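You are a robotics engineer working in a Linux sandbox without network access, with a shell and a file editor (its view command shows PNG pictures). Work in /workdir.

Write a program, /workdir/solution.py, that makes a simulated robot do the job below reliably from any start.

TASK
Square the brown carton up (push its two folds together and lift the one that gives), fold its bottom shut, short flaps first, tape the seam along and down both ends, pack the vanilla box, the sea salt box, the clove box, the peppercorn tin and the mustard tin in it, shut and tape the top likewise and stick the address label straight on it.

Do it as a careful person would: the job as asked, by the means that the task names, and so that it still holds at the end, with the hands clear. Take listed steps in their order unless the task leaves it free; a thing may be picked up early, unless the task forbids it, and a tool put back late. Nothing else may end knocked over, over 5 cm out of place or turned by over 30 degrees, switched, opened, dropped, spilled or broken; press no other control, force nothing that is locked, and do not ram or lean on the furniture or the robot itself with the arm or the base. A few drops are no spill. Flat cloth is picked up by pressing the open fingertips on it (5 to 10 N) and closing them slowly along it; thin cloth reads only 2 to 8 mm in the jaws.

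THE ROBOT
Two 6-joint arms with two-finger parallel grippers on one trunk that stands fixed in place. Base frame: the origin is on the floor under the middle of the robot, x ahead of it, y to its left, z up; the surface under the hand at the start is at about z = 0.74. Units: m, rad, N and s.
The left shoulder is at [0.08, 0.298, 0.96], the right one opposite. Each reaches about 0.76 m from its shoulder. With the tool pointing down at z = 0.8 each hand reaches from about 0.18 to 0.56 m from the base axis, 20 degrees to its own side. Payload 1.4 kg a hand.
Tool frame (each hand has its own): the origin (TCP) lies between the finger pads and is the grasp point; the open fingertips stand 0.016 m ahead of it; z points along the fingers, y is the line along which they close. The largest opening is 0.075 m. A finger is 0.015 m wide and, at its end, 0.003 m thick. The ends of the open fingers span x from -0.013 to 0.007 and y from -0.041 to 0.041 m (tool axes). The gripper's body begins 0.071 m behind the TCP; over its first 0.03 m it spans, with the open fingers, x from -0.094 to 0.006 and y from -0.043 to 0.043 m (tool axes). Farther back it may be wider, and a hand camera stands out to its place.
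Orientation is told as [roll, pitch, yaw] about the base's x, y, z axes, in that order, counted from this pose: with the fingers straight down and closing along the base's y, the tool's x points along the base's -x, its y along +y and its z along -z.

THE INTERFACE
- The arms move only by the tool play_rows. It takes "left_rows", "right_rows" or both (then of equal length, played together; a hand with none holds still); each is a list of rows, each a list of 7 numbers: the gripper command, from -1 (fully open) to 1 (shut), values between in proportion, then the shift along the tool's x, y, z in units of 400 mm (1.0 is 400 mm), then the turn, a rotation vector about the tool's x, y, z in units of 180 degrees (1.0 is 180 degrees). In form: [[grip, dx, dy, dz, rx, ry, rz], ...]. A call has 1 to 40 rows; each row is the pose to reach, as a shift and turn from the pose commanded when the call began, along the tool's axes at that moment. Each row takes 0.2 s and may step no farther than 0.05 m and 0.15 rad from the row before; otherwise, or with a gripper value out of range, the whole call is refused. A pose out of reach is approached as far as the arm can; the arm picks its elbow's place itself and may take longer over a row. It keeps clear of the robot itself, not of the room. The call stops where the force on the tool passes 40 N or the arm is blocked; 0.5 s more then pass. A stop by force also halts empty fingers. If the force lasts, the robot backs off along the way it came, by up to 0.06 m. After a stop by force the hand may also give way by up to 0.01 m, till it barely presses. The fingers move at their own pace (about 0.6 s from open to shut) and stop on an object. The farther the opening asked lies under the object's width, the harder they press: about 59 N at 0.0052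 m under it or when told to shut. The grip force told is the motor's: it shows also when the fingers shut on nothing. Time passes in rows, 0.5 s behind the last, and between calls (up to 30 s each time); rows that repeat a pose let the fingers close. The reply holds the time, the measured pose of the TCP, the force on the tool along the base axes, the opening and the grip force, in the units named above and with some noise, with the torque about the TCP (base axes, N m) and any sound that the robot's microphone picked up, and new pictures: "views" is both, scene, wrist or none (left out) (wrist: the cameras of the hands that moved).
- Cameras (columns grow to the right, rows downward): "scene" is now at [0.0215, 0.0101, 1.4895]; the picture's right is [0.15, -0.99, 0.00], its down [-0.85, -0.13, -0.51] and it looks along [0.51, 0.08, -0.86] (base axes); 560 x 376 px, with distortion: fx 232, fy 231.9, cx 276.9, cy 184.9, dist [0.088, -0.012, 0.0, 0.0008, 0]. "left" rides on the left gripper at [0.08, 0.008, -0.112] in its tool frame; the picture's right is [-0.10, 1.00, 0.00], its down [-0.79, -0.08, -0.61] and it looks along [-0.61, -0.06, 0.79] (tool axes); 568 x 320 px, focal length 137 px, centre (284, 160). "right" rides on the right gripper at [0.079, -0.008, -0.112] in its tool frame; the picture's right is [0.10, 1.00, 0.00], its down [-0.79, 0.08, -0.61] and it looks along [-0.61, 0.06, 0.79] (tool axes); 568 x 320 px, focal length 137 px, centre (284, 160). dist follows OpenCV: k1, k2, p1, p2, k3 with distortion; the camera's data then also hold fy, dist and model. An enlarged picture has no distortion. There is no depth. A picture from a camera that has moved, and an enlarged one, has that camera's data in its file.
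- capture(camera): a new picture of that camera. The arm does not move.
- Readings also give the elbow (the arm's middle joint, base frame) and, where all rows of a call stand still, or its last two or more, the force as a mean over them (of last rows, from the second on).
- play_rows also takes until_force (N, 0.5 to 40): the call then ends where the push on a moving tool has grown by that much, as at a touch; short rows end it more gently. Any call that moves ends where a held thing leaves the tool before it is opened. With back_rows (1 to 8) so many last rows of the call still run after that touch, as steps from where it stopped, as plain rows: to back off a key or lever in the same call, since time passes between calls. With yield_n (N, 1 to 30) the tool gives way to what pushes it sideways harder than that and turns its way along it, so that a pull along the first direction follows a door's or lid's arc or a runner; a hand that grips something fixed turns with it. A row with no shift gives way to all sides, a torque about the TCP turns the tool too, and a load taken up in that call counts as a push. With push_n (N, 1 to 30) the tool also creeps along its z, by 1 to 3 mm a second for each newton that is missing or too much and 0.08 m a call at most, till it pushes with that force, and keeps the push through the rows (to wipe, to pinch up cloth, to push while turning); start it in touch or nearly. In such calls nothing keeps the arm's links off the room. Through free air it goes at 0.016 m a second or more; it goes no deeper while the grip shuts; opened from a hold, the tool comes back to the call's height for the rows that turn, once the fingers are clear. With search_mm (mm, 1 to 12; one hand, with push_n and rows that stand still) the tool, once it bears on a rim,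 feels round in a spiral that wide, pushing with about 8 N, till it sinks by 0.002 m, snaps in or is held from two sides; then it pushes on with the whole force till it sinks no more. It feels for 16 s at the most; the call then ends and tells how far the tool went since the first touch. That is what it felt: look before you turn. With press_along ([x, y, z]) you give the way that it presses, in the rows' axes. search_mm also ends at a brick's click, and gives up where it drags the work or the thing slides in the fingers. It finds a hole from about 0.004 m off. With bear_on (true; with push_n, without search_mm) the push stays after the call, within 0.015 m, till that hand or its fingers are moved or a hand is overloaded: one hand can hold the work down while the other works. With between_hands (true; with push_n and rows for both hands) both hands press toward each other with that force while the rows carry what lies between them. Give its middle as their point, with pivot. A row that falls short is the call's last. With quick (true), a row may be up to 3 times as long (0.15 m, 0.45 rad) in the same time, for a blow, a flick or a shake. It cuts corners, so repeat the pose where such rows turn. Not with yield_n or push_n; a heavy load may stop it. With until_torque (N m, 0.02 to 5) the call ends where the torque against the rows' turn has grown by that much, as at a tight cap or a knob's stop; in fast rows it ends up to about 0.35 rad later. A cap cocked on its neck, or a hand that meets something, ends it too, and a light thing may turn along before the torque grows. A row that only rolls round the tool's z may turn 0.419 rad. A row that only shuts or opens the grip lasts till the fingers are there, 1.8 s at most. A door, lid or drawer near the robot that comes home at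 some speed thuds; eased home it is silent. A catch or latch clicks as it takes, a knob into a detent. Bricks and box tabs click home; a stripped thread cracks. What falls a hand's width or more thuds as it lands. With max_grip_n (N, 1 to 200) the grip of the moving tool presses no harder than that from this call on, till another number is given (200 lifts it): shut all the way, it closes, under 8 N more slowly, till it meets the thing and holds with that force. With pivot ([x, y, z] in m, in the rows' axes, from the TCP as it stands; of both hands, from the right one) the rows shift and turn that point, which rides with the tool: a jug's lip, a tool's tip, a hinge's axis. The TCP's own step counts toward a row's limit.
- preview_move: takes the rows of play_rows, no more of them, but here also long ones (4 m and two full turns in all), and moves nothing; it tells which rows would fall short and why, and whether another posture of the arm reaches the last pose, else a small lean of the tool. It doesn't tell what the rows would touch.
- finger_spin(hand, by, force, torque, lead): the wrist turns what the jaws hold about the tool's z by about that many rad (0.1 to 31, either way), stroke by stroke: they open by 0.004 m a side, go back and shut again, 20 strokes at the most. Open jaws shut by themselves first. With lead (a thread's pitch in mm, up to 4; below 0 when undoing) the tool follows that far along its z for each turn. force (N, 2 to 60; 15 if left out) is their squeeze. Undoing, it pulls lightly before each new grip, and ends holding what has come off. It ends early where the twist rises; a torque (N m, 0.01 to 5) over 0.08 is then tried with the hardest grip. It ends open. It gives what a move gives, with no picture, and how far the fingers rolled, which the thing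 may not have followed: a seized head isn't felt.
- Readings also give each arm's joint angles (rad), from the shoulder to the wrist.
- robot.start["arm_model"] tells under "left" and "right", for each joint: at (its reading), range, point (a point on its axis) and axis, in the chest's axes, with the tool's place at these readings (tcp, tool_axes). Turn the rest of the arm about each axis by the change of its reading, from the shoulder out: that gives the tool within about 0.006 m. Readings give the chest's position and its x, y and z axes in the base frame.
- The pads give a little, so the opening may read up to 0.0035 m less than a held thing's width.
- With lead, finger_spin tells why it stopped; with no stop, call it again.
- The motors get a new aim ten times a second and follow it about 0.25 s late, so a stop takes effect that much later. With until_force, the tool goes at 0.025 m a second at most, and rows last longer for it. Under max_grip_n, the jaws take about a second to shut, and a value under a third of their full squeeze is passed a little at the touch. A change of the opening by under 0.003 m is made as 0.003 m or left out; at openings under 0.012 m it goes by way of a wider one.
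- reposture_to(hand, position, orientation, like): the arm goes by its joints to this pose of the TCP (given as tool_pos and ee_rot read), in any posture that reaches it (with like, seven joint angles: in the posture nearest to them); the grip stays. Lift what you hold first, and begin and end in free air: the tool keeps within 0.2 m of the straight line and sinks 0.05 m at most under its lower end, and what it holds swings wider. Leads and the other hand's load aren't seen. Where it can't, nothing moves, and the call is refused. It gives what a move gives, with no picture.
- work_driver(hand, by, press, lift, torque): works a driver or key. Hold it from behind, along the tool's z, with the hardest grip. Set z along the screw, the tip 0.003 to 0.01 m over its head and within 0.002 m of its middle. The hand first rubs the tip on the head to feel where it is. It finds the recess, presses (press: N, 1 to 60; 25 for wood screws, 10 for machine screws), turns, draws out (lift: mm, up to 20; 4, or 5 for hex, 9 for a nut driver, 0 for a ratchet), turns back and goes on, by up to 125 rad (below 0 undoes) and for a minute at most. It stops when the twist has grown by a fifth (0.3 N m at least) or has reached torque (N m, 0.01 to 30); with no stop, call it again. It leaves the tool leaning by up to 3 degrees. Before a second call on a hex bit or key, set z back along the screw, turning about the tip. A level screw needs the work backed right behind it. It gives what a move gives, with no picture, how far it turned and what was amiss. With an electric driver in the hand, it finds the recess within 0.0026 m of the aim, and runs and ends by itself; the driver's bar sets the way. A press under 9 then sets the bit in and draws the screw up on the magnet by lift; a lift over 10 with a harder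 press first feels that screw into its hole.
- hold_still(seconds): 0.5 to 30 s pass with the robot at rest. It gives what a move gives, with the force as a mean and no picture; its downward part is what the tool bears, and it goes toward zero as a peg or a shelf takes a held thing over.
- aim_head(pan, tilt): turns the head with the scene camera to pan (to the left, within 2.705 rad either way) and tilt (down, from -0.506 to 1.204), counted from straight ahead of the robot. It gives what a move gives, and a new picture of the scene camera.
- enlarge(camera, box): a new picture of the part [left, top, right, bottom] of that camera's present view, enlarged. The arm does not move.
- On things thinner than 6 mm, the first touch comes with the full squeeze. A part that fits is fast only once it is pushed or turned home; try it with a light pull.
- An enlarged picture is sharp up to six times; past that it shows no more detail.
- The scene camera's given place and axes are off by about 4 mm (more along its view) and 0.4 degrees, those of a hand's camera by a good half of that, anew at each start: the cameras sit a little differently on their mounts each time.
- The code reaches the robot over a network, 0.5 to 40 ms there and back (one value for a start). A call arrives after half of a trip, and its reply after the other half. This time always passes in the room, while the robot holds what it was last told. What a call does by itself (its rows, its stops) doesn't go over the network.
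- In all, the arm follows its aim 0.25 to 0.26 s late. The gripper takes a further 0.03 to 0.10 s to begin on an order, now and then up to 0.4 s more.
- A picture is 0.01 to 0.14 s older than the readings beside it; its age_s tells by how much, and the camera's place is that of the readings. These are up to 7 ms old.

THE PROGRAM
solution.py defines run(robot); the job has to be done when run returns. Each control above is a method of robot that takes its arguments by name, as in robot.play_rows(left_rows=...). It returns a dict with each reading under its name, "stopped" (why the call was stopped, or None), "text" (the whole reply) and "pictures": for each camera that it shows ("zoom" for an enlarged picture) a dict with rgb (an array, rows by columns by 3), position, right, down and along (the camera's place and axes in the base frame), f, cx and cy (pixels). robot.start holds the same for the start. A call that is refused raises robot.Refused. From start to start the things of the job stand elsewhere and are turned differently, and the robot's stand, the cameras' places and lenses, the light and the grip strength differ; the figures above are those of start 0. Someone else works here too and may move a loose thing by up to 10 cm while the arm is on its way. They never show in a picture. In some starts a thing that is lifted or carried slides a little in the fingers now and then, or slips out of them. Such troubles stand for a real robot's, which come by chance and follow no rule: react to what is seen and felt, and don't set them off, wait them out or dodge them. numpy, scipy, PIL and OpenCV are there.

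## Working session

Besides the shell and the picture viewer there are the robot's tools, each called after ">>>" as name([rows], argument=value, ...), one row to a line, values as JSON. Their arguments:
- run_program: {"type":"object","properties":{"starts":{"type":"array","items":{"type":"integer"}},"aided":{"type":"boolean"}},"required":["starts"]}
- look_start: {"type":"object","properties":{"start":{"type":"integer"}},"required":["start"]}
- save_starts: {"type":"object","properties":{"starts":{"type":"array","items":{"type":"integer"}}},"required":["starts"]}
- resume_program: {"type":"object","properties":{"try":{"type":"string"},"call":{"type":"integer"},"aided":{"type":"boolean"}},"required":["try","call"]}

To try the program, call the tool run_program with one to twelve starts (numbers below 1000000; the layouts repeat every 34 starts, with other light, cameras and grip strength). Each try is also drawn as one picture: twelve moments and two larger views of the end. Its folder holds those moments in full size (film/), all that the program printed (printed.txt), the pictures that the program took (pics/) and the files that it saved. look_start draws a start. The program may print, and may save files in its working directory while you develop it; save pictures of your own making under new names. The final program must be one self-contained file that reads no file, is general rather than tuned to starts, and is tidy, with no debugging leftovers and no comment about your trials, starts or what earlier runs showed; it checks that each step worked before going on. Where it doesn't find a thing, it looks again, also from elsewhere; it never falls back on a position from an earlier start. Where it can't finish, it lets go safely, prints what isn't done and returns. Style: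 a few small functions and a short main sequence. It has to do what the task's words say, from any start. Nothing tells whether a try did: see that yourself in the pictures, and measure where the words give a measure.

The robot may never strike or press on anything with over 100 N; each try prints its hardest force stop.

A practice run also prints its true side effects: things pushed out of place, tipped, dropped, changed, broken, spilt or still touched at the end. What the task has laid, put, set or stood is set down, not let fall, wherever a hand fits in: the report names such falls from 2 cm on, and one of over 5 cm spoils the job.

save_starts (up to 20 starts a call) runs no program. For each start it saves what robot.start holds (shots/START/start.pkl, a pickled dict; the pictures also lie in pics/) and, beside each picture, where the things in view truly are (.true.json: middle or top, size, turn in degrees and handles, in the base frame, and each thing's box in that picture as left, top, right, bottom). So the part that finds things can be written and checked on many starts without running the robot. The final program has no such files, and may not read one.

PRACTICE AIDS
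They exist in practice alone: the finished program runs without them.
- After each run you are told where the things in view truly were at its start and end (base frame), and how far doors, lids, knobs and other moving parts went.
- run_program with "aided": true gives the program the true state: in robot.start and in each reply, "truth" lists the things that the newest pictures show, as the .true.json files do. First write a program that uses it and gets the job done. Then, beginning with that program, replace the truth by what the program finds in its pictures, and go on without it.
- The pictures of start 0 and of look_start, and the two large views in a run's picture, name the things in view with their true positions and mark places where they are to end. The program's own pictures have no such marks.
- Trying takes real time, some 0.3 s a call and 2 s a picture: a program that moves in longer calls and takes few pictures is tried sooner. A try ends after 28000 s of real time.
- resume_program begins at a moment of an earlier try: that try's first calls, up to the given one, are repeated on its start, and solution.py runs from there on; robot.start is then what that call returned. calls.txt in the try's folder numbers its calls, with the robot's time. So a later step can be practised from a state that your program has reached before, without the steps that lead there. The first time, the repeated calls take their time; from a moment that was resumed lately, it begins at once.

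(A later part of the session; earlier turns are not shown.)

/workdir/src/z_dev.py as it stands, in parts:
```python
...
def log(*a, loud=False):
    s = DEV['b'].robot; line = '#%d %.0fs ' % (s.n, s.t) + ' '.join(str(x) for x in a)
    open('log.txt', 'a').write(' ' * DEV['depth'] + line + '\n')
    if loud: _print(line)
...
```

```bash
cd /workdir; for s in 56 63 47 59 58 34; do echo == $s; n=$(grep -n "start_strip tape" runs/057_start$s/log.txt | head -1 | sed 's/.*#\([0-9]*\) .*/\1/'); awk -v n=$n '{k=substr($1,2)+0; if(k>=n-1&&k<=n+18)print}' runs/057_start$s/moves.txt | cut -c1-190 | sed 's/up-z //; s/sh9[0-9.]* //' | sed -n '2p;8,13p'; done; grep -E "^#20[0-3] " runs/057_start56/replies.txt | cut -c1-900
```

```text
== 56
#191 538s 9 rows L[0.41  0.035 0.919] e[ 0  2 -3] w50 R[ 0.319 -0.308  1.036] e[-1  2 -4] w60 F[-1  0 13] F[ 0 -1  2] TRUE[0.46  0.01  0.866] y62.9 tilt0 bot 90,92,90,93 top 1,-0
#199 558s 31 rows L[0.41  0.034 0.918] e[ 0  1 -3] w50 R[ 0.589 -0.052  0.955] e[1 6 5] w22 F[ 1 -1 12] F[ 1  0 -2] TRUE[0.46  0.01  0.866] y62.9 tilt0 bot 90,92,90,93 top ?,-0,?
#200 559s 2 rows L[0.41  0.034 0.918] e[ 0  1 -3] w50 R[ 0.591 -0.061  0.945] e[ 3 -3 -4] w22 F[ 1 -1 12] F[10  3 -1] TRUE[0.46  0.01  0.866] y62.9 tilt0 bot 90,92,90,93 top ?,-0
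#201 564s 22 rows L[0.41  0.034 0.919] e[ 0  1 -3] w50 R[ 0.519 -0.03   0.862] e[-52  19  -7] w22 F[ 0  0 12] F[ 8 -2 -4] TRUE[0.414 0.034 0.866] y66.1 tilt0 bot 90,92,90,93 top 
#202 570s 28 rows L[0.41  0.034 0.919] e[ 0  1 -3] w50 R[ 0.511 -0.045  0.889] e[ 29 -41 -43] w22 F[ 1  0 12] F[ 9 -1 -3] TRUE[0.412 0.035 0.866] y65.5 tilt0 bot 90,92,90,93 top 
#203 571s 4 rows L[0.41  0.034 0.919] e[ 0  1 -3] w50 R[ 0.486 -0.004  0.961] e[ 5  0 -8] w22 F[ 1  1 10] F[ 0 -1 -8] TRUE[0.412 0.035 0.866] y65.7 tilt0 bot 90,92,90,93 top 1,?,
#204 573s 6 rows L[0.41  0.034 0.919] e[ 0  1 -3] w50 R[ 0.486 -0.004  0.961] e[ 4  0 -9] w22 F[ 0  0 13] F[-1  0 -6] TRUE[0.412 0.035 0.866] y65.7 tilt0 bot 90,92,90,93 top 1,?,
== 63
#169 480s 9 rows L[0.433 0.021 0.918] e[-3  0 -3] w50 R[ 0.323 -0.31   1.039] e[ 3  0 -1] w60 F[-1  2 13] F[0 0 1] TRUE[ 0.491 -0.009  0.866] y62.9 tilt0 bot 90,94,90,92 top 2,-0
#177 501s 36 rows L[0.434 0.022 0.918] e[-2  0 -3] w50 R[ 0.612 -0.066  0.957] e[-3  4  8] w22 F[-1 -1 13] F[-4  0 -4] TRUE[ 0.491 -0.009  0.866] y62.9 tilt0 bot 90,94,90,92 top 
#178 502s 2 rows L[0.434 0.022 0.918] e[-2  0 -3] w50 R[ 0.619 -0.069  0.945] e[ 5  1 -4] w22 F[ 0  1 12] F[ 1  0 -4] TRUE[ 0.491 -0.009  0.866] y62.9 tilt0 bot 90,94,90,92 top ?
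#179 507s 22 rows L[0.434 0.021 0.918] e[-2  0 -3] w50 R[ 0.546 -0.032  0.859] e[-50  29 -11] w22 F[ 0  0 12] F[ 8 -1 -4] TRUE[0.442 0.016 0.866] y66.6 tilt0 bot 90,94,90,92 top 
#180 513s 28 rows L[0.434 0.021 0.918] e[-2  0 -3] w50 R[ 0.541 -0.054  0.885] e[ 33 -39 -47] w22 F[ 0  0 12] F[ 7 -2 -3] TRUE[0.442 0.016 0.866] y66.6 tilt0 bot 90,94,90,92 top 
#181 515s 8 rows L[0.424 0.027 0.957] e[ 5 -3  8] w50 R[ 0.5   -0.035  0.879] e[ -8 -20 -52] w22 F[ 2 -1  0] F[ 6  1 -3] TRUE[0.403 0.038 0.866] y61.8 tilt0 bot 56,94,60,92 top 1
#182 519s 14 rows L[0.492 0.057 0.952] e[5 2 7] w20 R[ 0.496 -0.034  0.879] e[-12 -19 -52] w22 F[1 0 2] F[ 4  1 -4] TRUE[0.412 0.058 0.866] y53.7 tilt0 bot 53,94,56,92 top ?,?,1,
== 47
#188 514s 9 rows L[0.436 0.025 0.919] e[ 0  6 -2] w50 R[ 0.322 -0.309  1.037] e[ 2  1 -3] w60 F[ 0  0 13] F[2 0 2] TRUE[ 0.488 -0.     0.866] y63.7 tilt0 bot 90,93,90,93 top 2,-0
#196 534s 33 rows L[0.437 0.024 0.919] e[ 2  5 -2] w50 R[ 0.613 -0.067  0.962] e[-1  5 12] w22 F[ 0 -1 12] F[ 1  0 -1] TRUE[ 0.488 -0.     0.866] y63.7 tilt0 bot 90,93,90,93 top 
#197 535s 2 rows L[0.437 0.024 0.919] e[ 2  5 -2] w50 R[ 0.613 -0.072  0.94 ] e[ -1   1 -10] w22 F[-1  0 12] F[ 7  2 -2] TRUE[ 0.488 -0.     0.866] y63.7 tilt0 bot 90,93,90,93 to
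#198 540s 22 rows L[0.437 0.023 0.919] e[ 2  5 -2] w50 R[ 0.546 -0.042  0.855] e[-51  21 -15] w22 F[ 0  0 12] F[ 7 -1 -6] TRUE[0.444 0.022 0.866] y66.5 tilt0 bot 90,93,90,93 top 
#199 546s 28 rows L[0.438 0.023 0.919] e[ 2  5 -2] w50 R[ 0.538 -0.06   0.883] e[ 32 -42 -49] w22 F[ 0  0 12] F[ 9 -2 -3] TRUE[0.444 0.022 0.866] y66.4 tilt0 bot 90,93,90,93 top 
#200 548s 4 rows L[0.438 0.023 0.919] e[ 2  5 -2] w50 R[ 0.512 -0.019  0.951] e[  5  -2 -19] w22 F[ 0  1 13] F[-1  0 -7] TRUE[0.444 0.023 0.866] y66.6 tilt0 bot 90,93,90,93 top ?
#201 550s 6 rows L[0.438 0.023 0.919] e[ 2  5 -2] w50 R[ 0.512 -0.019  0.951] e[  5  -2 -18] w22 F[ 0  1 12] F[ 0  1 -7] TRUE[0.444 0.023 0.866] y66.6 tilt0 bot 90,93,90,93 top ?
== 59
#195 530s 9 rows L[0.433 0.024 0.916] e[-3  2 -5] w49 R[ 0.32  -0.309  1.043] e[0 1 3] w60 F[-1  0 14] F[ 1 -1  2] TRUE[ 0.491 -0.008  0.866] y64.0 tilt0 bot 90,93,90,93 top 2,-0
#203 550s 34 rows L[0.433 0.024 0.916] e[-3  3 -6] w50 R[ 0.615 -0.064  0.956] e[-1  1  7] w22 F[-2  0 13] F[ 1  0 -1] TRUE[ 0.491 -0.008  0.866] y64.0 tilt0 bot 90,93,90,93 top 
#204 551s 2 rows L[0.433 0.024 0.916] e[-3  3 -6] w50 R[ 0.617 -0.064  0.947] e[ 1  1 -3] w22 F[-1  0 14] F[-9 -2 -8] TRUE[ 0.491 -0.008  0.866] y64.0 tilt0 bot 90,93,90,93 top ?
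#205 556s 22 rows L[0.433 0.024 0.916] e[-3  3 -5] w50 R[ 0.592 -0.053  0.864] e[-6  4 -5] w22 F[ 0  1 14] F[11 -2 -3] TRUE[ 0.491 -0.008  0.866] y64.0 tilt0 bot 90,93,90,93 top 
#206 562s 28 rows L[0.433 0.024 0.916] e[-3  3 -6] w50 R[ 0.524 -0.016  0.931] e[16 -3 -1] w22 F[-1  0 13] F[5 1 4] TRUE[ 0.491 -0.008  0.866] y64.0 tilt0 bot 90,93,90,93 top ?,-
#207 565s 8 rows L[0.422 0.029 0.951] e[ 4 -1  2] w50 R[ 0.524 -0.016  0.931] e[16 -3 -1] w22 F[ 4 -4  0] F[4 1 4] TRUE[ 0.491 -0.007  0.866] y64.0 tilt0 bot 90,93,90,93 top ?,-0
#208 568s 14 rows L[0.492 0.061 0.95 ] e[6 4 5] w20 R[ 0.523 -0.016  0.93 ] e[15 -3 -1] w22 F[1 1 2] F[ 0 -2  1] TRUE[ 0.491 -0.007  0.866] y64.0 tilt0 bot 90,93,90,93 top ?,?,1,
== 58
#179 510s 9 rows L[0.429 0.026 0.916] e[-5  1 -5] w50 R[ 0.32  -0.308  1.042] e[0 2 2] w60 F[-3  2 12] F[ 1 -1  1] TRUE[0.491 0.003 0.866] y63.7 tilt0 bot 90,93,90,92 top 1,-0,?,
#187 529s 32 rows L[0.43  0.026 0.917] e[-5  1 -5] w50 R[ 0.613 -0.064  0.957] e[0 2 8] w22 F[-1  1 12] F[ 4  0 -2] TRUE[0.491 0.003 0.866] y63.6 tilt0 bot 90,93,90,92 top ?,-0,?
#188 530s 2 rows L[0.43  0.026 0.917] e[-5  1 -5] w50 R[ 0.614 -0.066  0.946] e[ 2  0 -4] w22 F[-2  2 13] F[-12  -2  -8] TRUE[0.491 0.003 0.866] y63.6 tilt0 bot 90,93,90,92 top ?
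#189 535s 22 rows L[0.43  0.026 0.917] e[-5  1 -5] w50 R[ 0.589 -0.052  0.862] e[-6  5 -7] w22 F[-2  1 14] F[ 9 -4 -5] TRUE[0.491 0.003 0.866] y63.6 tilt0 bot 90,93,90,92 top ?,-
#190 542s 28 rows L[0.43  0.026 0.916] e[-5  1 -5] w50 R[ 0.522 -0.014  0.929] e[16 -3 -2] w22 F[-3  0 14] F[-2  0  0] TRUE[0.491 0.003 0.866] y63.6 tilt0 bot 90,93,90,92 top ?,-
#191 544s 8 rows L[0.419 0.032 0.952] e[ 2 -2  2] w50 R[ 0.521 -0.014  0.93 ] e[16 -3 -2] w22 F[ 3 -2  0] F[2 0 2] TRUE[0.491 0.003 0.866] y63.6 tilt0 bot 90,93,90,92 top ?,-0,?,
#192 547s 14 rows L[0.488 0.061 0.947] e[3 2 2] w20 R[ 0.521 -0.014  0.93 ] e[15 -3 -2] w22 F[3 0 1] F[2 0 2] TRUE[0.491 0.003 0.866] y63.7 tilt0 bot 90,93,90,92 top ?,?,1,?
== 34
#207 549s 9 rows L[0.426 0.034 0.918] e[-4  5 -3] w50 R[ 0.322 -0.309  1.042] e[2 1 2] w60 F[ 0  1 12] F[ 1 -1  2] TRUE[0.484 0.    0.866] y59.1 tilt0 bot 90,93,90,93 top ?,-0,2,
#215 569s 33 rows L[0.426 0.034 0.918] e[-4  5 -3] w50 R[ 0.6   -0.076  0.959] e[-1 -2 10] w22 F[-1  0 13] F[ 1 -1 -2] TRUE[ 0.484 -0.     0.866] y59.2 tilt0 bot 90,93,90,92 top 
#216 570s 2 rows L[0.426 0.034 0.918] e[-4  5 -3] w50 R[ 0.602 -0.073  0.95 ] e[1 1 0] w22 F[-2  0 13] F[-4 -1 -5] TRUE[ 0.484 -0.     0.866] y59.2 tilt0 bot 90,93,90,92 top ?,-0
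#217 575s 22 rows L[0.426 0.034 0.918] e[-4  5 -3] w50 R[ 0.578 -0.058  0.863] e[-6  5 -7] w22 F[-2  2 14] F[ 9 -4 -5] TRUE[ 0.484 -0.     0.866] y59.2 tilt0 bot 90,93,90,92 top 
#218 581s 28 rows L[0.426 0.034 0.918] e[-4  5 -3] w50 R[ 0.513 -0.016  0.929] e[15 -4 -3] w22 F[-1  1 12] F[7 0 4] TRUE[ 0.484 -0.     0.866] y59.2 tilt0 bot 90,94,90,92 top ?,-
#219 584s 8 rows L[0.413 0.041 0.951] e[1 2 2] w50 R[ 0.513 -0.015  0.928] e[15 -3 -3] w22 F[ 5 -2  1] F[4 0 4] TRUE[ 0.484 -0.     0.866] y59.2 tilt0 bot 90,94,90,92 top ?,-0,?,
#220 587s 14 rows L[0.487 0.063 0.949] e[4 4 3] w20 R[ 0.512 -0.015  0.929] e[14 -3 -3] w22 F[-5 -1 -1] F[3 1 4] TRUE[ 0.484 -0.     0.866] y59.3 tilt0 bot 90,94,90,92 top ?,?,1,
#200 play_rows clock: 558.6 | left_tool_pos: [0.4019, 0.049, 0.9202] | left_ee_rot: [0.014, -0.731, -0.508] | left_wrist_force: [1.0, -0.8, 12.5] | left_torque: [-0.11, -0.1, 0.01] | left_width: 0.0499 | left_finger_force: 0.1 | left_joint angles: [0.668, 0.164, 0.0, 2.019, 0.236, 1.693, 0.12] | left_elbow: [0.1089, 0.261, 1.2199] | right_tool_pos: [0.6057, -0.0668, 1.1484] | right_ee_rot: [-0.27, -1.438, 1.319] | right_wrist_force: [9.5, 3.1, -0.7] | right_torque: [-0.01, 0.18, 0.0] | right_width: 0.0218 | right_finger_force: 59.2 | right_joint angles: [0.204, 0.527, 0.0, 1.129, 0.105, 0.737, -0.176] | right_elbow: [0.21, -0.269, 1.1881] | right joints allow a turn about the tool's z of: [2.094, -1.745] | chest position: [-0.0001, -0.0001, 0.96] | chest axes: [[1.0, 0.0, 0.0001], [0.0, 1.0, 0.0], [-0.0001, 0.0, 1.0]] | head pan, tilt: [0.0, 1.002]
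#201 play_rows clock: 563.6 | left_tool_pos: [0.402, 0.0489, 0.9203] | left_ee_rot: [0.014, -0.733, -0.506] | left_wrist_force: [0.4, 0.2, 11.8] | left_mean force: [0.62, -0.33, 11.45] | left_torque: [-0.08, -0.17, 0.06] | left_width: 0.0499 | left_finger_force: 0.0 | left_joint angles: [0.668, 0.164, 0.0, 2.019, 0.234, 1.693, 0.12] | left_elbow: [0.1089, 0.261, 1.2199] | right_tool_pos: [0.5622, -0.0407, 1.0589] | right_ee_rot: [0.613, -1.377, 0.517] | right_wrist_force: [7.5, -1.5, -3.6] | right_mean force: [6.69, -1.39, -4.28] | right_torque: [-0.28, -0.8, -0.08] | right_width: 0.0218 | right_finger_force: 59.1 | right_joint angles: [0.253, 0.457, 0.0, 1.557, -0.197, 0.702, -0.077] | right_elbow: [0.192, -0.2659, 1.1971] | right joints allow a turn about the tool's z of: [1.92, -2.094] | chest position: [-0.0, -0.0002, 0.96] | chest axes: [[1.0, 0.0, 0.0], [0.0, 1.0, 0.0001], [0.0, -0
#202 play_rows clock: 569.8 | left_tool_pos: [0.402, 0.0489, 0.9202] | left_ee_rot: [0.014, -0.733, -0.506] | left_wrist_force: [1.1, -0.1, 12.1] | left_torque: [-0.07, -0.14, 0.0] | left_width: 0.0499 | left_finger_force: 0.0 | left_joint angles: [0.668, 0.164, 0.0, 2.019, 0.234, 1.693, 0.12] | left_elbow: [0.1089, 0.261, 1.2199] | right_tool_pos: [0.5301, -0.0386, 1.0901] | right_ee_rot: [-0.239, -1.358, 1.194] | right_wrist_force: [9.0, -1.2, -2.6] | right_torque: [-0.35, -0.58, 0.14] | right_width: 0.0218 | right_finger_force: 58.8 | right_joint angles: [0.349, 0.232, 0.0, 1.702, -0.115, 0.984, -0.19] | right_elbow: [0.1361, -0.272, 1.2169] | right joints allow a turn about the tool's z of: [2.094, -1.92] | chest position: [-0.0, -0.0002, 0.96] | chest axes: [[1.0, 0.0, 0.0], [0.0, 1.0, 0.0001], [0.0, -0.0001, 1.0]] | head pan, tilt: [0.0, 1.002]
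#203 play_rows clock: 571.1 | left_tool_pos: [0.402, 0.0489, 0.9202] | left_ee_rot: [0.014, -0.733, -0.506] | left_wrist_force: [1.0, 0.6, 10.5] | left_torque: [-0.14, -0.13, 0.03] | left_width: 0.0499 | left_finger_force: 0.1 | left_joint angles: [0.668, 0.164, 0.0, 2.019, 0.234, 1.693, 0.12] | left_elbow: [0.1089, 0.261, 1.2199] | right_tool_pos: [0.5077, -0.0146, 1.1618] | right_ee_rot: [0.112, -1.448, 0.941] | right_wrist_force: [-0.4, -0.9, -8.2] | right_torque: [0.06, -0.06, -0.04] | right_width: 0.0218 | right_finger_force: 59.2 | right_joint angles: [0.379, 0.199, 0.0, 1.538, -0.01, 0.902, -0.084] | right_elbow: [0.1271, -0.2731, 1.2188] | right joints allow a turn about the tool's z of: [2.094, -1.92] | chest position: [-0.0001, -0.0001, 0.96] | chest axes: [[1.0, 0.0, 0.0001], [0.0, 1.0, 0.0], [-0.0001, 0.0, 1.0]] | head pan, tilt: [0.0, 1.002] | heard: snap
```

```bash
cd /workdir; cat src/b_space.py; grep -n "fold_in_turn" -B3 -A3 runs/057_start58/log.txt | cut -c1-220 | head -60
```

```text
# ---------------------------------------------------------------- shapes and clearance

LENGTH, WIDTH, HEIGHT, FLAP, BOARD = 0.21, 0.15, 0.101, 0.075, 0.0035


def block(centre, R, size):
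    """A box as one row of numbers: centre, half sizes and axes."""
    return np.concatenate([centre, np.divide(size, 2), np.ravel(R)])


TRUNK = [block(vec(0, 0, 0.7), np.eye(3), (0.355, 0.915, 0.405)), block(vec(-0.005, 0, 1.25), np.eye(3), (0.1, 0.1, 0.7)),
         *(block(vec(0.07, y, 0.94), np.eye(3), (0.13, 0.14, 0.13)) for y in (-0.3, 0.3))]


def hand_spheres(opening, sign):
    """Spheres (x, y, z, radius) that outline a hand, in its tool frame."""
    spheres = []
    for z in np.arange(0.014, -0.07, -0.012):
        back = np.interp(z, [-0.071, -0.05, -0.02, 0.016], [-0.094, -0.065, -0.035, -0.013])
        thick = np.interp(z, [-0.06, -0.004, 0.016], [0.024, 0.006, 0.003])
        for x in np.linspace(back + 0.002, 0.005, int((0.007 - back) / 0.022) + 2):
            for y in {0.002, max(0.002, thick - 0.002)} if x > 0 or x < back + 0.003 else {thick / 2}:
                spheres += [(x, side * (opening / 2 + y), z, 0.002) for side in (1, -1)]
    spheres += [(x, y, -0.082, 0.012) for x in np.linspace(-0.083, -0.005, 5) for y in np.linspace(-0.032, 0.032, 4)]
    spheres += [(-0.044, 0, z, 0.031) for z in (-0.105, -0.125, -0.145)] + [(-0.044, 0, -0.17, 0.038)]
    spheres += [(x, 0.006 * sign, -0.115, 0.009) for x in np.arange(-0.005, 0.07, 0.015)]
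    return np.array(spheres + [(0.08, 0.008 * sign, -0.112, 0.018)])


def arm_spheres(hand, q, opening):
    """Centres (..., n, 3) and radii of the spheres that outline the hand, wrist and forearm."""
    p, R, joints, _ = forward(hand.base, q)
    own = np.vstack([hand_spheres(opening, hand.sign), hand.load])
    elbow, wrist, knuckle = joints[..., 2:3, :], joints[..., 3:4, :], joints[..., 4:5, :]
    along = np.linspace(0, 1, 7)[:, None]
    links = [elbow + along * (wrist - elbow), (wrist + knuckle) / 2]
    centres = np.concatenate([p[..., None, :] + own[:, :3] @ np.swapaxes(R, -1, -2)] + links, -2)
    return centres, np.concatenate([own[:, 3], np.full(8, 0.042)])


def distance(points, box):
    """Signed distance of points from a box."""
    d = np.abs((points - box[:3]) @ box[6:].reshape(3, 3)) - box[3:6]
    return np.linalg.norm(np.maximum(d, 0), axis=-1) + np.minimum(d.max(-1), 0)


def gaps(hand, q, opening, boxes, spare=0.0):
    """The gap between the arm and each box; what lies within spare of the tip is left out."""
    centres, radii = arm_spheres(hand, q, opening)
    if spare:
        tip = hand.pose(q)[0][..., None, :]
        reach = np.linalg.norm(centres - tip, axis=-1).reshape(-1, len(radii))[0]
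        centres, radii = centres[..., reach > spare, :], radii[reach > spare]
    return np.stack([(distance(centres, box) - radii).min(-1) for box in boxes], -1)


def clearance(hand, q, opening, boxes, spare=0.0):
    """The least gap to the boxes; the trunk's boxes have their margin built in, so its gap counts for more."""
    room = gaps(hand, q, opening, [*TRUNK, *boxes], spare)
    return np.minimum(3 * room[..., :len(TRUNK)].min(-1) + 0.006, room[..., len(TRUNK):].min(-1))


def rate(hand, places, axes, opening, boxes, spare=0.0):
    """How good some paths (path, step) of the tip are, by their room and reach. Under zero they are too tight."""
    q, margin = hand.solve(places, axes)
    margin = margin.min(-1)
    score, fit = np.full(len(q), -99.0), margin > 0.01
    if fit.any():
        room = clearance(hand, q[fit], opening, boxes, spare).min(-1)
        score[fit] = 100 * np.minimum(room, 0.02) + 200 * np.minimum(room - 0.004, 0) + 6 * np.minimum(margin[fit], 0.25)
    return score


def suited(hand, points, opening, boxes, swings=(0,), leans=(0,), rolls=(0,)):
    """Waypoints with the tool swung, leaned and rolled by as little as leaves it room and reach."""
    g = grid(swings, leans, rolls)
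    axes = rz(g[:, :1]) @ np.array([point['R'] for point in points]) @ ry(-g[:, 1:2]) @ rz(g[:, 2:])
    score = rate(hand, np.array([point['p'] for point in points]), axes, opening, boxes, 0.03) - ((g / 20) ** 2).sum(1)
    return [dict(point, R=R) for point, R in zip(points, axes[score.argmax()])]


def beyond(hand, y):
    """An obstacle that keeps a hand to its own side of the table's width at y."""
    return block(vec(0.45, y - 0.15 * hand.sign, 1.04), np.eye(3), (1, 0.33, 0.6))


def carton_panels(centre, R, shear=90, low=(0, 0, 0, 0), high=(0, 0, 0, 0)):
    """Walls and flaps of the carton. Its axes run along the length, across and up; the walls
    come in the order -y, +x, +y, -x, and the flaps' angles count inward from straight."""
    side = WIDTH * vec(np.cos(shear * DEG), np.sin(shear * DEG), 0)
    corners = np.array([0 * X, LENGTH * X, LENGTH * X + side, side]) - (LENGTH * X + WIDTH * Y) / 2
    panels = []
    for i in range(4):
        a, b = corners[i], corners[(i + 1) % 4]
        run, span = unit(b - a), np.linalg.norm(b - a)
        inward = np.cross(Z, run)
        middle = (a + b) / 2 - inward * BOARD / 2
        panels.append(block(centre + R @ middle, R @ np.column_stack([run, inward, Z]), (span, BOARD, HEIGHT)))
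        for up, angle in ((-1, low[i]), (1, high[i])):
            out = up * Z * np.cos(angle * DEG) + inward * np.sin(angle * DEG)
            at = middle + up * Z * (HEIGHT / 2 - BOARD * (i % 2)) + out * FLAP / 2
            panels.append(block(centre + R @ at, R @ np.column_stack([run, np.cross(out, run), out]), (span - 0.006, BOARD, FLAP)))
    return panels


def route(hand, target, boxes, opening):
    """Joint angles to pass through on a short, free way to the target."""
    def squeeze(path):
        q = np.vstack([np.linspace(a, b, int(np.abs(b - a).max() / 0.05) + 2) for a, b in zip(path, path[1:])])
        rough = (wanted - gaps(hand, q[2::4], opening, boxes)).max(initial=-1)
        return rough if rough > best[0] else (wanted - gaps(hand, q, opening, boxes)).max()

    def backed(q):
        p, R = hand.pose(q)
        shifts = np.array([up * Z - back * R[:, 2] for up in (0, 0.04, 0.08, 0.14) for back in (0, 0.04, 0.09)])
        vias, margin = hand.solve(p + shifts, R)
        return vias[margin > -0.02]

    start = hand.goal
    least = gaps(hand, np.array([start, target]), opening, boxes).min(0)
    wanted = np.minimum(0.025, least - 0.25 * np.abs(least) - 0.002)
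    chance, best = np.random.default_rng(0), (0.008, None)
    ends = [(a, b) for a in [start, *backed(start)] for b in [target, *backed(target)]]
    for spread in (0, 0.15, 0.3, 0.5):
        vias = np.mean(ends, 1) + spread * (chance.normal(size=(len(ends), 6)) - vec(0, 1, 0, 0, 0, 0))
        paths = [np.array([start, a, np.clip(via, LOW + 0.05, HIGH - 0.05), b, target]) for (a, b), via in zip(ends, vias)]
        for path in sorted(paths, key=lambda path: np.linalg.norm(np.diff(path, axis=0), axis=1).sum()):
            if best[0] > 0:
                best = min(best, (squeeze(path), path), key=lambda tried: tried[0])
    if best[1] is None:
        raise Failed('the %s hand finds no free way' % hand.side)
    return [b for a, b in zip(best[1], best[1][1:]) if np.abs(b - a).max() > 1e-4] or [target]


def arm_boxes(hand):
    """A few boxes round an arm, for the other arm to keep away from."""
    p, R, joints, _ = forward(hand.base, hand.goal)
    boxes = [block(p + R @ vec(-0.044, 0, -0.125), R, (0.13, 0.12, 0.19)), block(p + R @ vec(-0.015, 0, -0.015), R, (0.05, hand.opening + 0.03, 0.06)),
             block(p + R @ vec(0.04, 0, -0.112), R, (0.11, 0.04, 0.04))]
    boxes += [block(s[:3] @ R.T + p, R, 2 * s[3] * np.ones(3)) for s in hand.load]
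    return boxes + [block(joints[2] + t * (joints[3] - joints[2]), np.eye(3), (0.1, 0.1, 0.1)) for t in np.linspace(0, 1, 4)]
213-     #365 998s end spin TRUE[0.49  0.011 0.792] y64.3 up+z tilt0 sh91.8 bot 90,?,90,? top 2,80,0,80
214-    #368 1004s carton [ 0.485  0.007 63.903] sh90.5 high [ 1. 76.  1. 76.] met0.88  TRUE[0.49  0.011 0.792] y64.3 up+z tilt0 sh91.8 bot ?,90,?,? top 2,80,0,80
215-    #368 1004s end steer TRUE[0.49  0.011 0.792] y64.3 up+z tilt0 sh91.8 bot ?,90,?,? top 2,80,0,80
216:   #368 1004s fold_in_turn .
217-    #397 1038s STOP stopped in row 2 (right hand): the arm was blocked (hand on something outside); the commanded pose is now the measured one
218:    #397 1038s FAILED fold_in_turn stopped in row 2 (right hand): the arm was blocked (hand on something outside); the commanded pose is now the measured one
219:    #397 1038s end fold_in_turn TRUE[ 0.471 -0.03   0.792] y67.7 up+z tilt0 sh91.8 bot 90,?,?,? top 60,89,33,88
220-   #401 1046s carton [ 0.487  0.025 61.676] sh90.7 high [ 7. 76. 15. 76.] met0.15  TRUE[ 0.45  -0.058  0.792] y67.6 up+z tilt0 sh91.8 bot ?,?,90,? top 46,88,23,87
221-   #401 1046s carton [ 0.484  0.023 64.239] sh90.3 high [-1. 76. 14. 76.] met0.16  TRUE[ 0.45  -0.058  0.792] y67.6 up+z tilt0 sh91.8 bot ?,?,90,? top 46,88,23,87
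222-   #401 1046s carton [ 0.482  0.022 65.355] sh90.7 high [23. 76. 18. 76.] met0.18  TRUE[ 0.45  -0.058  0.792] y67.6 up+z tilt0 sh91.8 bot ?,?,90,? top 46,88,23,87
--
247-     #415 1072s end spin TRUE[0.491 0.014 0.792] y65.3 up+z tilt0 sh91.8 bot 90,?,90,? top 46,88,23,87
248-    #418 1078s carton [ 0.487  0.009 65.084] sh91.7 high [46. 78. 24. 76.] met0.90  TRUE[0.491 0.013 0.792] y65.3 up+z tilt0 sh91.8 bot ?,90,?,? top 46,88,23,87
249-    #418 1078s end steer TRUE[0.491 0.013 0.792] y65.3 up+z tilt0 sh91.8 bot ?,90,?,? top 46,88,23,87
250:   #418 1078s fold_in_turn .
251-    #447 1112s STOP stopped in row 1 (right hand): the arm was blocked (hand on something outside); the commanded pose is now the measured one
252:    #447 1112s FAILED fold_in_turn stopped in row 1 (right hand): the arm was blocked (hand on something outside); the commanded pose is now the measured one
253:    #447 1112s end fold_in_turn TRUE[ 0.466 -0.03   0.792] y65.5 up+z tilt0 sh91.7 bot 90,?,?,? top 64,89,55,88
254-   #451 1121s carton [ 0.462 -0.034 65.182] sh91.5 high [52. 78. 26. 76.] met0.90  TRUE[ 0.466 -0.03   0.792] y65.6 up+z tilt0 sh91.7 bot ?,?,90,? top 52,88,34,88
255-   #451 1121s carton [ 0.463 -0.035 65.202] sh91.9 high [20. 79.  0. 76.] met0.75  TRUE[ 0.466 -0.03   0.792] y65.6 up+z tilt0 sh91.7 bot ?,?,90,? top 52,88,34,88
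256-   #451 1121s carton [ 0.498  0.047 65.502] sh91.3 high [19. 78. 13. 76.] met0.16  TRUE[ 0.466 -0.03   0.792] y65.6 up+z tilt0 sh91.7 bot ?,?,90,? top 52,88,34,88
--
273-     #459 1135s end spin TRUE[0.49  0.011 0.792] y65.4 up+z tilt0 sh91.7 bot 90,?,90,? top 51,88,34,88
274-    #462 1141s carton [ 0.486  0.006 65.159] sh91.8 high [52. 80. 34. 76.] met0.90  TRUE[0.49  0.01  0.792] y65.4 up+z tilt0 sh91.7 bot ?,90,?,? top 51,88,34,88
275-    #462 1141s end steer TRUE[0.49  0.01  0.792] y65.4 up+z tilt0 sh91.7 bot ?,90,?,? top 51,88,34,88
276:   #462 1141s fold_in_turn .
277:    #491 1174s end fold_in_turn TRUE[0.489 0.01  0.792] y66.0 up+z tilt0 sh91.7 bot 90,90,?,? top 90,90,75,90
278-   #497 1213s carton [ 0.485  0.005 65.577] sh91.8 high [54. 80. 54. 76.] met0.92  TRUE[0.489 0.01  0.792] y66.0 up+z tilt0 sh91.7 bot ?,90,?,? top 53,88,53,88
279-   #497 1213s carton [ 0.486  0.005 65.61 ] sh91.8 high [ 0. 80.  0. 76.] met0.51  TRUE[0.489 0.01  0.792] y66.0 up+z tilt0 sh91.7 bot ?,90,?,? top 53,88,53,88
280-   #497 1213s carton [ 0.485  0.005 65.567] sh91.6 high [23. 79. 54. 76.] met0.78  TRUE[0.489 0.01  0.792] y66.0 up+z tilt0 sh91.7 bot ?,90,?,? top 53,88,53,88
```

```bash
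cd /workdir; cat > mv.sh <<'E'
#!/bin/bash
# mv.sh run start from to
awk -v a=$3 -v b=$4 '{k=substr($1,2)+0; if(k>=a&&k<=b)print}' runs/$1_start$2/moves.txt | sed 's/up.z //; s/sh9[0-9.]* //; s/TRUE/T/; s/ rows//; s/  */ /g; s/\[ /[/g; s/ \]/]/g; s/0\././g' | if [ "$5" = top ]; then sed 's/bot [^ ]* //'; else sed 's/top [^ ]*//'; fi
E
chmod +x mv.sh; ./mv.sh 057 58 384 400 top;  grep -E "^#397 " runs/057_start58/replies.txt | cut -c1-500
```

```text
#384 1026s 1 L[.499 .032 .869] e[6 8 15] w0 R[.444 -.084 .916] e[5 3 11] w75 F[-2 8 10] F[-2 -3 5] T[.48 -.017 .792] y67.2 tilt0 top 30,87,7,82
#385 1027s 1 L[.492 .02 .854] e[-1 -4 9] w0 R[.444 -.084 .916] e[5 3 11] w75 F[0 5 9] F[-2 -3 6] T[.48 -.017 .792] y67.1 tilt0 top 68,89,7,88
#386 1028s 2 L[.496 .024 .847] e[3 0 2] w0 R[.444 -.084 .916] e[5 3 11] w75 F[-1 3 11] F[-2 -3 7] T[.48 -.017 .792] y67.1 tilt0 top 78,89,7,88
#387 1029s 3 L[.496 .025 .847] e[3 1 2] w0 R[.455 -.057 .908] e[2 1 2] w75 F[-1 3 12] F[-4 -4 4] T[.48 -.017 .792] y67.2 tilt0 top 78,89,29,89
#388 1030s 1 L[.496 .025 .847] e[3 1 2] w0 R[.457 -.049 .902] e[1 1 -3] w75 F[-1 2 10] F[-2 -4 5] T[.48 -.017 .792] y67.1 tilt0 top 78,89,36,89
#389 1031s 1 L[.497 .026 .847] e[4 2 2] w0 R[.46 -.042 .896] e[-1 0 -7] w75 F[-2 0 9] F[1 -2 6] T[.48 -.017 .792] y67.2 tilt0 top 78,89,44,89
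#390 1031s 1 L[.497 .026 .846] e[4 2 1] w0 R[.462 -.036 .889] e[-2 -3 -11] w75 F[-2 2 10] F[0 -3 5] T[.48 -.017 .792] y67.2 tilt0 top 79,89,52,89
#391 1032s 1 L[.497 .026 .846] e[4 2 1] w0 R[.465 -.031 .882] e[-3 -4 -12] w75 F[-1 1 10] F[-1 -3 5] T[.48 -.017 .792] y67.1 tilt0 top 79,89,59,89
#392 1033s 1 L[.497 .026 .846] e[4 2 1] w0 R[.469 -.024 .88] e[-2 -2 -7] w75 F[-1 1 11] F[-3 -4 3] T[.48 -.017 .792] y67.1 tilt0 top 79,89,61,89
#393 1034s 1 L[.497 .026 .846] e[4 2 1] w0 R[.479 -.011 .885] e[6 5 6] w75 F[-2 2 11] F[0 0 3] T[.48 -.017 .792] y67.1 tilt0 top 80,89,32,89
#394 1034s 1 L[.497 .026 .846] e[4 2 1] w0 R[.48 -.008 .882] e[5 6 11] w75 F[-1 2 11] F[-2 0 5] T[.48 -.017 .792] y67.2 tilt0 top 80,89,35,89
#395 1035s 1 L[.497 .026 .846] e[4 2 1] w0 R[.483 -.005 .877] e[8 6 14] w75 F[-2 2 10] F[1 3 6] T[.48 -.017 .792] y67.2 tilt0 top 80,89,40,89
#396 1036s 1 L[.497 .027 .846] e[4 3 1] w0 R[.484 -.002 .872] e[8 8 17] w75 F[-2 2 11] F[0 2 10] T[.48 -.017 .792] y67.1 tilt0 top 80,89,44,89
#398 1040s 12 L[.512 .07 .938] e[-3 0 -5] w0 R[.445 -.067 .913] e[-9 -11 -30] w75 F[-4 0 -2] F[1 1 -1] T[.45 -.058 .792] y67.6 tilt0 top 46,88,23,87
#399 1043s 12 L[.317 .306 1.047] e[-3 -4 7] w0 R[.445 -.067 .913] e[-9 -11 -30] w75 F[1 0 1] F[2 1 -1] T[.45 -.058 .792] y67.6 tilt0 top 46,88,23,87
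#400 1046s 10 L[.317 .306 1.047] e[-3 -4 7] w0 R[.316 -.312 1.039] e[-4 -2 -1] w75 F[2 0 1] F[1 0 -1] T[.45 -.058 .792] y67.6 tilt0 top 46,88,23,87
#397 play_rows clock: 1037.5 | left_tool_pos: [0.497, 0.0337, 0.8763] | left_ee_rot: [0.194, -1.059, -1.688] | left_wrist_force: [-0.4, 0.1, 1.3] | left_torque: [-0.09, -0.05, -0.06] | left_width: 0.0 | left_finger_force: 23.9 | left_joint angles: [0.328, 0.632, 0.0, 1.674, 0.185, 0.649, -0.913] | left_elbow: [0.2259, 0.243, 1.173] | right_tool_pos: [0.4822, -0.002, 0.8907] | right_ee_rot: [-0.122, -1.183, 1.238] | right_wrist_force: [0.4, 1.3, 1.3] | right_torque: [-0.12, 0.11, 0.05] | right_wi
```

```bash
cd /workdir; ./mv.sh 057 58 369 384 top | cut -c1-170; echo; ./mv.sh 057 59 380 440 top | grep -A34 "top 2,80,0\|top 2,79\|top 2,81" | tail -42 | cut -c1-170 | head -34
```

```text
#369 1007s 13 L[.328 .306 1.028] e[-1 -2 2] w0 R[.476 -.009 .902] e[0 2 -1] w75 F[0 0 2] F[-3 -3 0] T[.49 .011 .792] y64.3 tilt0 top 2,80,0,80
#370 1010s 13 L[.531 .1 .904] e[0 -1 -1] w0 R[.476 -.009 .902] e[0 2 -1] w75 F[-4 1 0] F[-1 0 0] T[.49 .011 .792] y64.3 tilt0 top 2,80,0,80
#371 1011s 2 L[.53 .101 .904] e[-1 0 -1] w0 R[.476 -.011 .901] e[1 0 -2] w75 F[-2 -1 0] F[3 2 1] T[.49 .011 .792] y64.3 tilt0 top 2,80,0,80
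#372 1014s 10 L[.53 .101 .904] e[-1 0 -1] w0 R[.475 -.028 .846] e[8 1 16] w75 F[-2 -1 -1] F[0 2 10] T[.49 .011 .792] y64.2 tilt0 top 2,85,2,82
#373 1015s 2 L[.516 .076 .9] e[-2 0 -5] w0 R[.475 -.028 .846] e[8 1 16] w74 F[3 2 -1] F[0 3 11] T[.49 .011 .793] y64.3 tilt0 top 5,86,2,82
#374 1015s 1 L[.514 .07 .899] e[0 3 -6] w0 R[.475 -.028 .846] e[8 1 15] w74 F[-1 2 0] F[-1 2 11] T[.49 .011 .793] y64.3 tilt0 top 9,86,2,82
#375 1016s 1 L[.509 .061 .901] e[0 3 -4] w0 R[.475 -.029 .845] e[8 0 15] w74 F[-1 4 0] F[-1 1 11] T[.49 .01 .794] y64.4 tilt2 top 14,87,4,83
#376 1017s 1 L[.508 .057 .9] e[3 8 0] w0 R[.475 -.029 .845] e[8 0 15] w75 F[4 7 3] F[-1 2 11] T[.489 .01 .795] y64.3 tilt2 top 17,87,5,83
#377 1018s 1 L[.503 .046 .895] e[1 5 1] w0 R[.475 -.029 .845] e[8 0 15] w75 F[4 8 3] F[-1 2 11] T[.49 .01 .795] y64.3 tilt2 top 31,87,5,83
#378 1019s 1 L[.499 .039 .89] e[0 3 3] w0 R[.475 -.029 .845] e[8 0 14] w75 F[2 7 5] F[-1 2 12] T[.489 .009 .795] y64.4 tilt2 top 40,88,6,84
#379 1022s 15 L[.493 .028 .891] e[-6 -8 4] w0 R[.443 -.087 .917] e[5 1 12] w75 F[1 3 4] F[-2 -2 6] T[.48 -.017 .792] y67.1 tilt0 top 29,87,5,81
#380 1023s 2 L[.493 .028 .891] e[-6 -8 4] w0 R[.444 -.084 .916] e[5 3 11] w75 F[0 3 3] F[-1 -2 7] T[.48 -.017 .792] y67.1 tilt0 top 29,87,7,81
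#381 1024s 2 L[.498 .034 .877] e[2 3 -2] w0 R[.444 -.084 .916] e[5 3 11] w75 F[2 2 4] F[-2 -3 7] T[.48 -.017 .792] y67.1 tilt0 top 28,87,7,81
#382 1025s 1 L[.5 .036 .871] e[6 9 -1] w0 R[.444 -.084 .916] e[5 3 11] w75 F[-2 4 5] F[-2 -4 6] T[.48 -.017 .792] y67.1 tilt0 top 27,87,7,81
#383 1026s 1 L[.499 .034 .87] e[6 9 7] w0 R[.444 -.084 .916] e[5 3 11] w75 F[0 7 8] F[-2 -2 7] T[.48 -.017 .792] y67.1 tilt0 top 29,87,7,81
#384 1026s 1 L[.499 .032 .869] e[6 8 15] w0 R[.444 -.084 .916] e[5 3 11] w75 F[-2 8 10] F[-2 -3 5] T[.48 -.017 .792] y67.2 tilt0 top 30,87,7,82
```

```bash
cd /workdir; cat > top.sh <<'E'
#!/bin/bash
# top.sh run start [k]: moves of the k-th fold_in_turn
n=$(grep "^ *#[0-9]* [0-9]*s fold_in_turn" runs/$1_start$2/log.txt | sed -n "${3:-1}p" | sed 's/ *#\([0-9]*\) .*/\1/'); m=$(grep "end fold_in_turn" runs/$1_start$2/log.txt | sed -n "${3:-1}p" | sed 's/ *#\([0-9]*\) .*/\1/')
./mv.sh $1 $2 $((n+4)) $m top | sed 's/ w[0-9]*//g; s/[LR]\[[^]]*\] //g; s/ [0-9]*s [0-9]* / /; s/tilt0 //'
E
chmod +x top.sh; for s in 59 37 34; do echo == $s; ./top.sh 057 $s; done
```

```text
== 59
#405 e[0 0 -1] e[5 0 3] F[-2 -1 -1] F[-3 0 6] T[.49 -.003 .792] y64.3 top 1,95,-5,93
#406 e[-2 -1 -3] e[5 0 3] F[4 1 -1] F[-1 1 7] T[.49 -.003 .793] y64.3 top 4,95,-4,93
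#407 e[-2 1 -3] e[5 0 3] F[-2 2 1] F[-1 0 7] T[.49 -.003 .793] y64.4 tilt1 top 9,95,-4,93
#408 e[-1 3 -2] e[5 -1 3] F[4 4 2] F[-3 0 5] T[.49 -.003 .794] y64.4 tilt1 top 14,95,-3,94
#409 e[2 7 0] e[5 -1 2] F[3 6 3] F[-2 0 6] T[.49 -.004 .794] y64.2 tilt1 top 18,96,-3,94
#410 e[0 3 1] e[5 -2 2] F[0 5 4] F[-2 0 7] T[.49 -.004 .794] y64.3 tilt1 top 30,96,-3,94
#411 e[0 3 3] e[5 -2 2] F[0 5 6] F[-2 0 6] T[.49 -.004 .794] y64.3 tilt1 top 39,96,-3,94
#412 e[0 0 2] e[6 -1 2] F[-1 3 4] F[-1 0 2] T[.487 -.012 .792] y63.7 top 36,88,-2,82
#413 e[0 0 2] e[0 2 -2] F[-2 3 4] F[3 1 0] T[.487 -.012 .792] y63.7 top 36,88,-2,82
#414 e[2 3 5] e[0 2 -2] F[-2 2 6] F[3 0 -1] T[.487 -.012 .792] y63.8 top 40,88,-2,83
#415 e[2 1 5] e[0 2 -2] F[-3 2 7] F[3 -1 -1] T[.487 -.012 .792] y63.8 top 50,89,-2,85
#416 e[-1 -3 2] e[0 2 -2] F[1 0 7] F[3 0 0] T[.487 -.012 .792] y63.8 top 65,89,-2,87
#417 e[-3 4 -7] e[0 2 -2] F[-4 1 6] F[2 0 0] T[.487 -.012 .792] y63.7 top 83,90,-1,89
#418 e[-1 -1 -1] e[0 2 -2] F[-5 2 5] F[4 1 0] T[.487 -.012 .792] y63.7 top 86,90,-1,89
#419 e[-3 1 -5] e[0 2 -2] F[1 0 9] F[3 1 0] T[.487 -.012 .792] y63.7 top 90,90,-1,90
#420 e[-3 1 -5] e[-4 -1 -3] F[1 -1 10] F[-6 -4 0] T[.487 -.012 .792] y63.7 top 90,90,11,90
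#421 e[-3 1 -5] e[-5 -2 -3] F[1 0 9] F[-7 -5 2] T[.487 -.011 .793] y63.8 top 90,90,17,90
#422 e[-3 1 -5] e[-4 -2 -5] F[1 -1 9] F[-5 -5 3] T[.487 -.011 .792] y63.8 top 90,90,25,90
#423 e[-3 1 -5] e[-4 -3 -6] F[2 0 10] F[-4 -4 3] T[.487 -.011 .792] y63.7 top 90,90,32,90
#424 e[-3 0 -5] e[-4 -3 -4] F[1 0 8] F[-5 -4 3] T[.487 -.011 .792] y63.7 top 90,90,38,90
#425 e[-3 0 -5] e[-2 -2 -3] F[0 -1 9] F[-3 -3 4] T[.487 -.011 .792] y63.7 top 90,90,47,90
#426 e[-3 0 -5] e[1 0 3] F[1 0 9] F[-1 -4 3] T[.487 -.011 .792] y63.8 top 90,90,54,90
#427 e[-3 0 -5] e[2 -1 5] F[1 0 9] F[-5 -5 4] T[.487 -.011 .792] y63.8 top 90,90,59,90
#428 e[-3 0 -5] e[2 1 5] F[0 0 8] F[-5 -3 5] T[.487 -.011 .792] y63.7 top 90,90,67,90
#429 e[-2 1 -5] e[3 2 7] F[0 0 9] F[-2 -2 5] T[.487 -.011 .792] y63.8 top 90,90,74,90
#430 e[-3 1 -5] e[4 2 6] F[0 0 9] F[-1 -1 7] T[.488 -.011 .792] y63.8 top 90,90,81,90
== 37
#525 e[-1 -1 -3] e[6 1 15] F[2 0 0] F[0 3 13] T[.494 .004 .792] y61.6 top 2,85,2,82
#526 e[-3 1 -8] e[6 1 15] F[6 3 0] F[-1 3 12] T[.494 .003 .793] y61.5 top 5,85,2,82
#527 e[-2 2 -8] e[6 1 15] F[8 5 -1] F[0 2 12] T[.494 .003 .793] y61.7 tilt1 top 10,86,3,83
#528 e[-1 5 -5] e[6 1 15] F[-2 4 0] F[-1 2 12] T[.494 .002 .794] y61.5 tilt1 top 13,86,5,83
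#529 e[2 8 -1] e[6 -1 14] F[4 8 2] F[-1 1 12] T[.494 .001 .795] y61.4 tilt2 top 15,87,6,84
#530 e[3 6 2] e[7 -2 14] F[6 8 3] F[-1 2 12] T[.495 -. .795] y61.4 tilt2 top 25,87,7,84
#531 e[1 5 3] e[7 -2 14] F[3 7 3] F[-1 0 10] T[.495 -.001 .795] y61.4 tilt2 top 36,88,7,84
#532 e[-7 -8 4] e[6 1 12] F[1 2 3] F[-1 -1 5] T[.484 -.03 .792] y66.6 top 24,86,4,80
#533 e[-7 -8 4] e[7 5 11] F[-1 3 2] F[0 -2 7] T[.484 -.03 .792] y66.6 top 24,86,7,80
#534 e[-1 3 -5] e[7 5 11] F[-2 2 6] F[-1 -3 9] T[.484 -.03 .792] y66.6 top 22,86,7,80
#535 e[3 10 -5] e[7 5 11] F[-2 2 4] F[0 -1 7] T[.484 -.03 .792] y66.6 top 21,86,7,80
#536 e[4 10 3] e[7 5 11] F[-2 7 6] F[1 -1 7] T[.484 -.03 .792] y66.6 top 23,86,7,80
#537 e[4 9 11] e[7 5 11] F[-2 9 9] F[0 -2 7] T[.484 -.03 .792] y66.6 top 25,86,7,80
#538 e[3 8 19] e[7 5 11] F[0 11 11] F[0 0 7] T[.484 -.03 .792] y66.6 top 25,87,7,80
#539 e[12 21 -6] e[7 5 11] F[1 4 9] F[0 -2 8] T[.484 -.03 .792] y66.5 top 21,86,7,80
#540 e[-11 41 -53] e[13 -12 7] F[1 4 0] F[-5 -7 6] T[.496 -.027 .792] y73.6 top 14,83,11,81
#541 e[-11 42 -53] e[9 -9 6] F[1 5 2] F[-3 -8 8] T[.497 -.026 .792] y74.1 top 14,80,18,81
#542 e[-11 46 -56] e[11 -10 6] F[1 5 1] F[-2 -9 13] T[.502 -.021 .793] y77.1 top 14,80,19,82
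#543 e[-11 49 -57] e[14 -11 8] F[1 5 1] F[-2 -10 15] T[.505 -.017 .792] y79.7 top 14,81,20,82
#544 e[-11 53 -59] e[18 -11 12] F[2 7 2] F[-2 -11 15] T[.511 -.013 .792] y83.0 top 14,81,21,82
#545 e[-14 54 -60] e[23 -11 16] F[0 7 1] F[-2 -10 16] T[.516 -.01 .793] y86.8 top 14,81,22,83
#546 e[-15 55 -61] e[25 -12 21] F[1 7 2] F[-6 -11 17] T[.519 -.009 .793] y89.4 top 14,82,23,83
== 34
#460 e[0 3 0] e[7 6 14] F[-5 -2 0] F[0 3 12] T[.487 .012 .792] y61.7 top 2,85,1,82
#461 e[-5 2 -6] e[7 6 14] F[7 2 -2] F[-1 3 10] T[.487 .011 .793] y61.6 top 4,85,2,82
#462 e[-3 5 -7] e[7 6 14] F[5 5 0] F[-2 2 10] T[.487 .011 .793] y61.6 top 9,85,2,82
#463 e[-3 5 -3] e[7 4 13] F[-1 4 2] F[-1 2 11] T[.487 .01 .794] y61.6 tilt2 top 14,86,4,83
#464 e[5 7 -1] e[10 0 13] F[-1 5 1] F[-1 1 10] T[.49 .004 .794] y61.0 tilt1 top 14,87,5,83
#465 e[5 8 3] e[10 -1 13] F[4 7 2] F[-1 1 10] T[.49 .004 .794] y61.0 tilt1 top 22,87,5,83
#466 e[3 4 4] e[10 -1 12] F[0 7 3] F[-2 0 12] T[.489 .003 .794] y61.5 tilt1 top 34,87,5,83
#467 e[-6 -8 5] e[8 5 13] F[1 3 3] F[-1 -2 6] T[.478 -.02 .793] y63.5 top 25,87,5,80
#468 e[-5 -8 5] e[9 7 12] F[1 2 3] F[1 -2 7] T[.478 -.02 .793] y63.5 top 25,87,7,80
#469 e[1 7 -4] e[9 7 12] F[-2 2 6] F[1 -1 7] T[.478 -.02 .793] y63.4 top 21,86,6,80
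#470 e[4 11 -2] e[9 7 12] F[-2 4 6] F[2 0 8] T[.478 -.02 .793] y63.4 top 21,86,7,80
#471 e[5 11 6] e[9 7 12] F[0 8 8] F[1 0 6] T[.478 -.02 .793] y63.4 top 24,86,7,80
#472 e[6 8 14] e[9 6 12] F[-4 9 10] F[0 0 7] T[.478 -.022 .792] y62.8 top 26,87,7,80
#473 e[5 7 21] e[9 6 12] F[-2 10 13] F[2 -1 8] T[.478 -.022 .792] y62.7 top 26,87,7,80
#474 e[15 23 -6] e[9 7 12] F[0 2 5] F[1 -2 7] T[.478 -.022 .792] y62.7 top 18,86,7,81
#475 e[14 26 -14] e[-4 -7 7] F[1 4 10] F[-9 -11 9] T[.478 -.022 .793] y62.8 top 14,80,18,81
#476 e[15 27 -14] e[-8 -9 6] F[2 4 10] F[-9 -14 13] T[.478 -.019 .793] y61.2 top 14,81,20,82
#477 e[19 31 -14] e[-9 -10 6] F[2 7 10] F[-9 -12 17] T[.481 -.015 .793] y6.6 top 14,82,22,82
#478 e[22 35 -14] e[-6 -7 14] F[1 7 11] F[-12 -15 21] T[.483 -.012 .797] y6.9 tilt3 top 14,82,24,83
#479 e[26 42 -16] e[-1 3 24] F[1 10 11] F[-11 -13 22] T[.485 -.007 .802] y6.7 tilt8 top 14,83,27,84
#480 e[-9 33 -45] e[-14 -9 -35] F[1 2 1] F[0 0 6] T[.472 -.024 .792] y62.3 top 14,89,80,89
```

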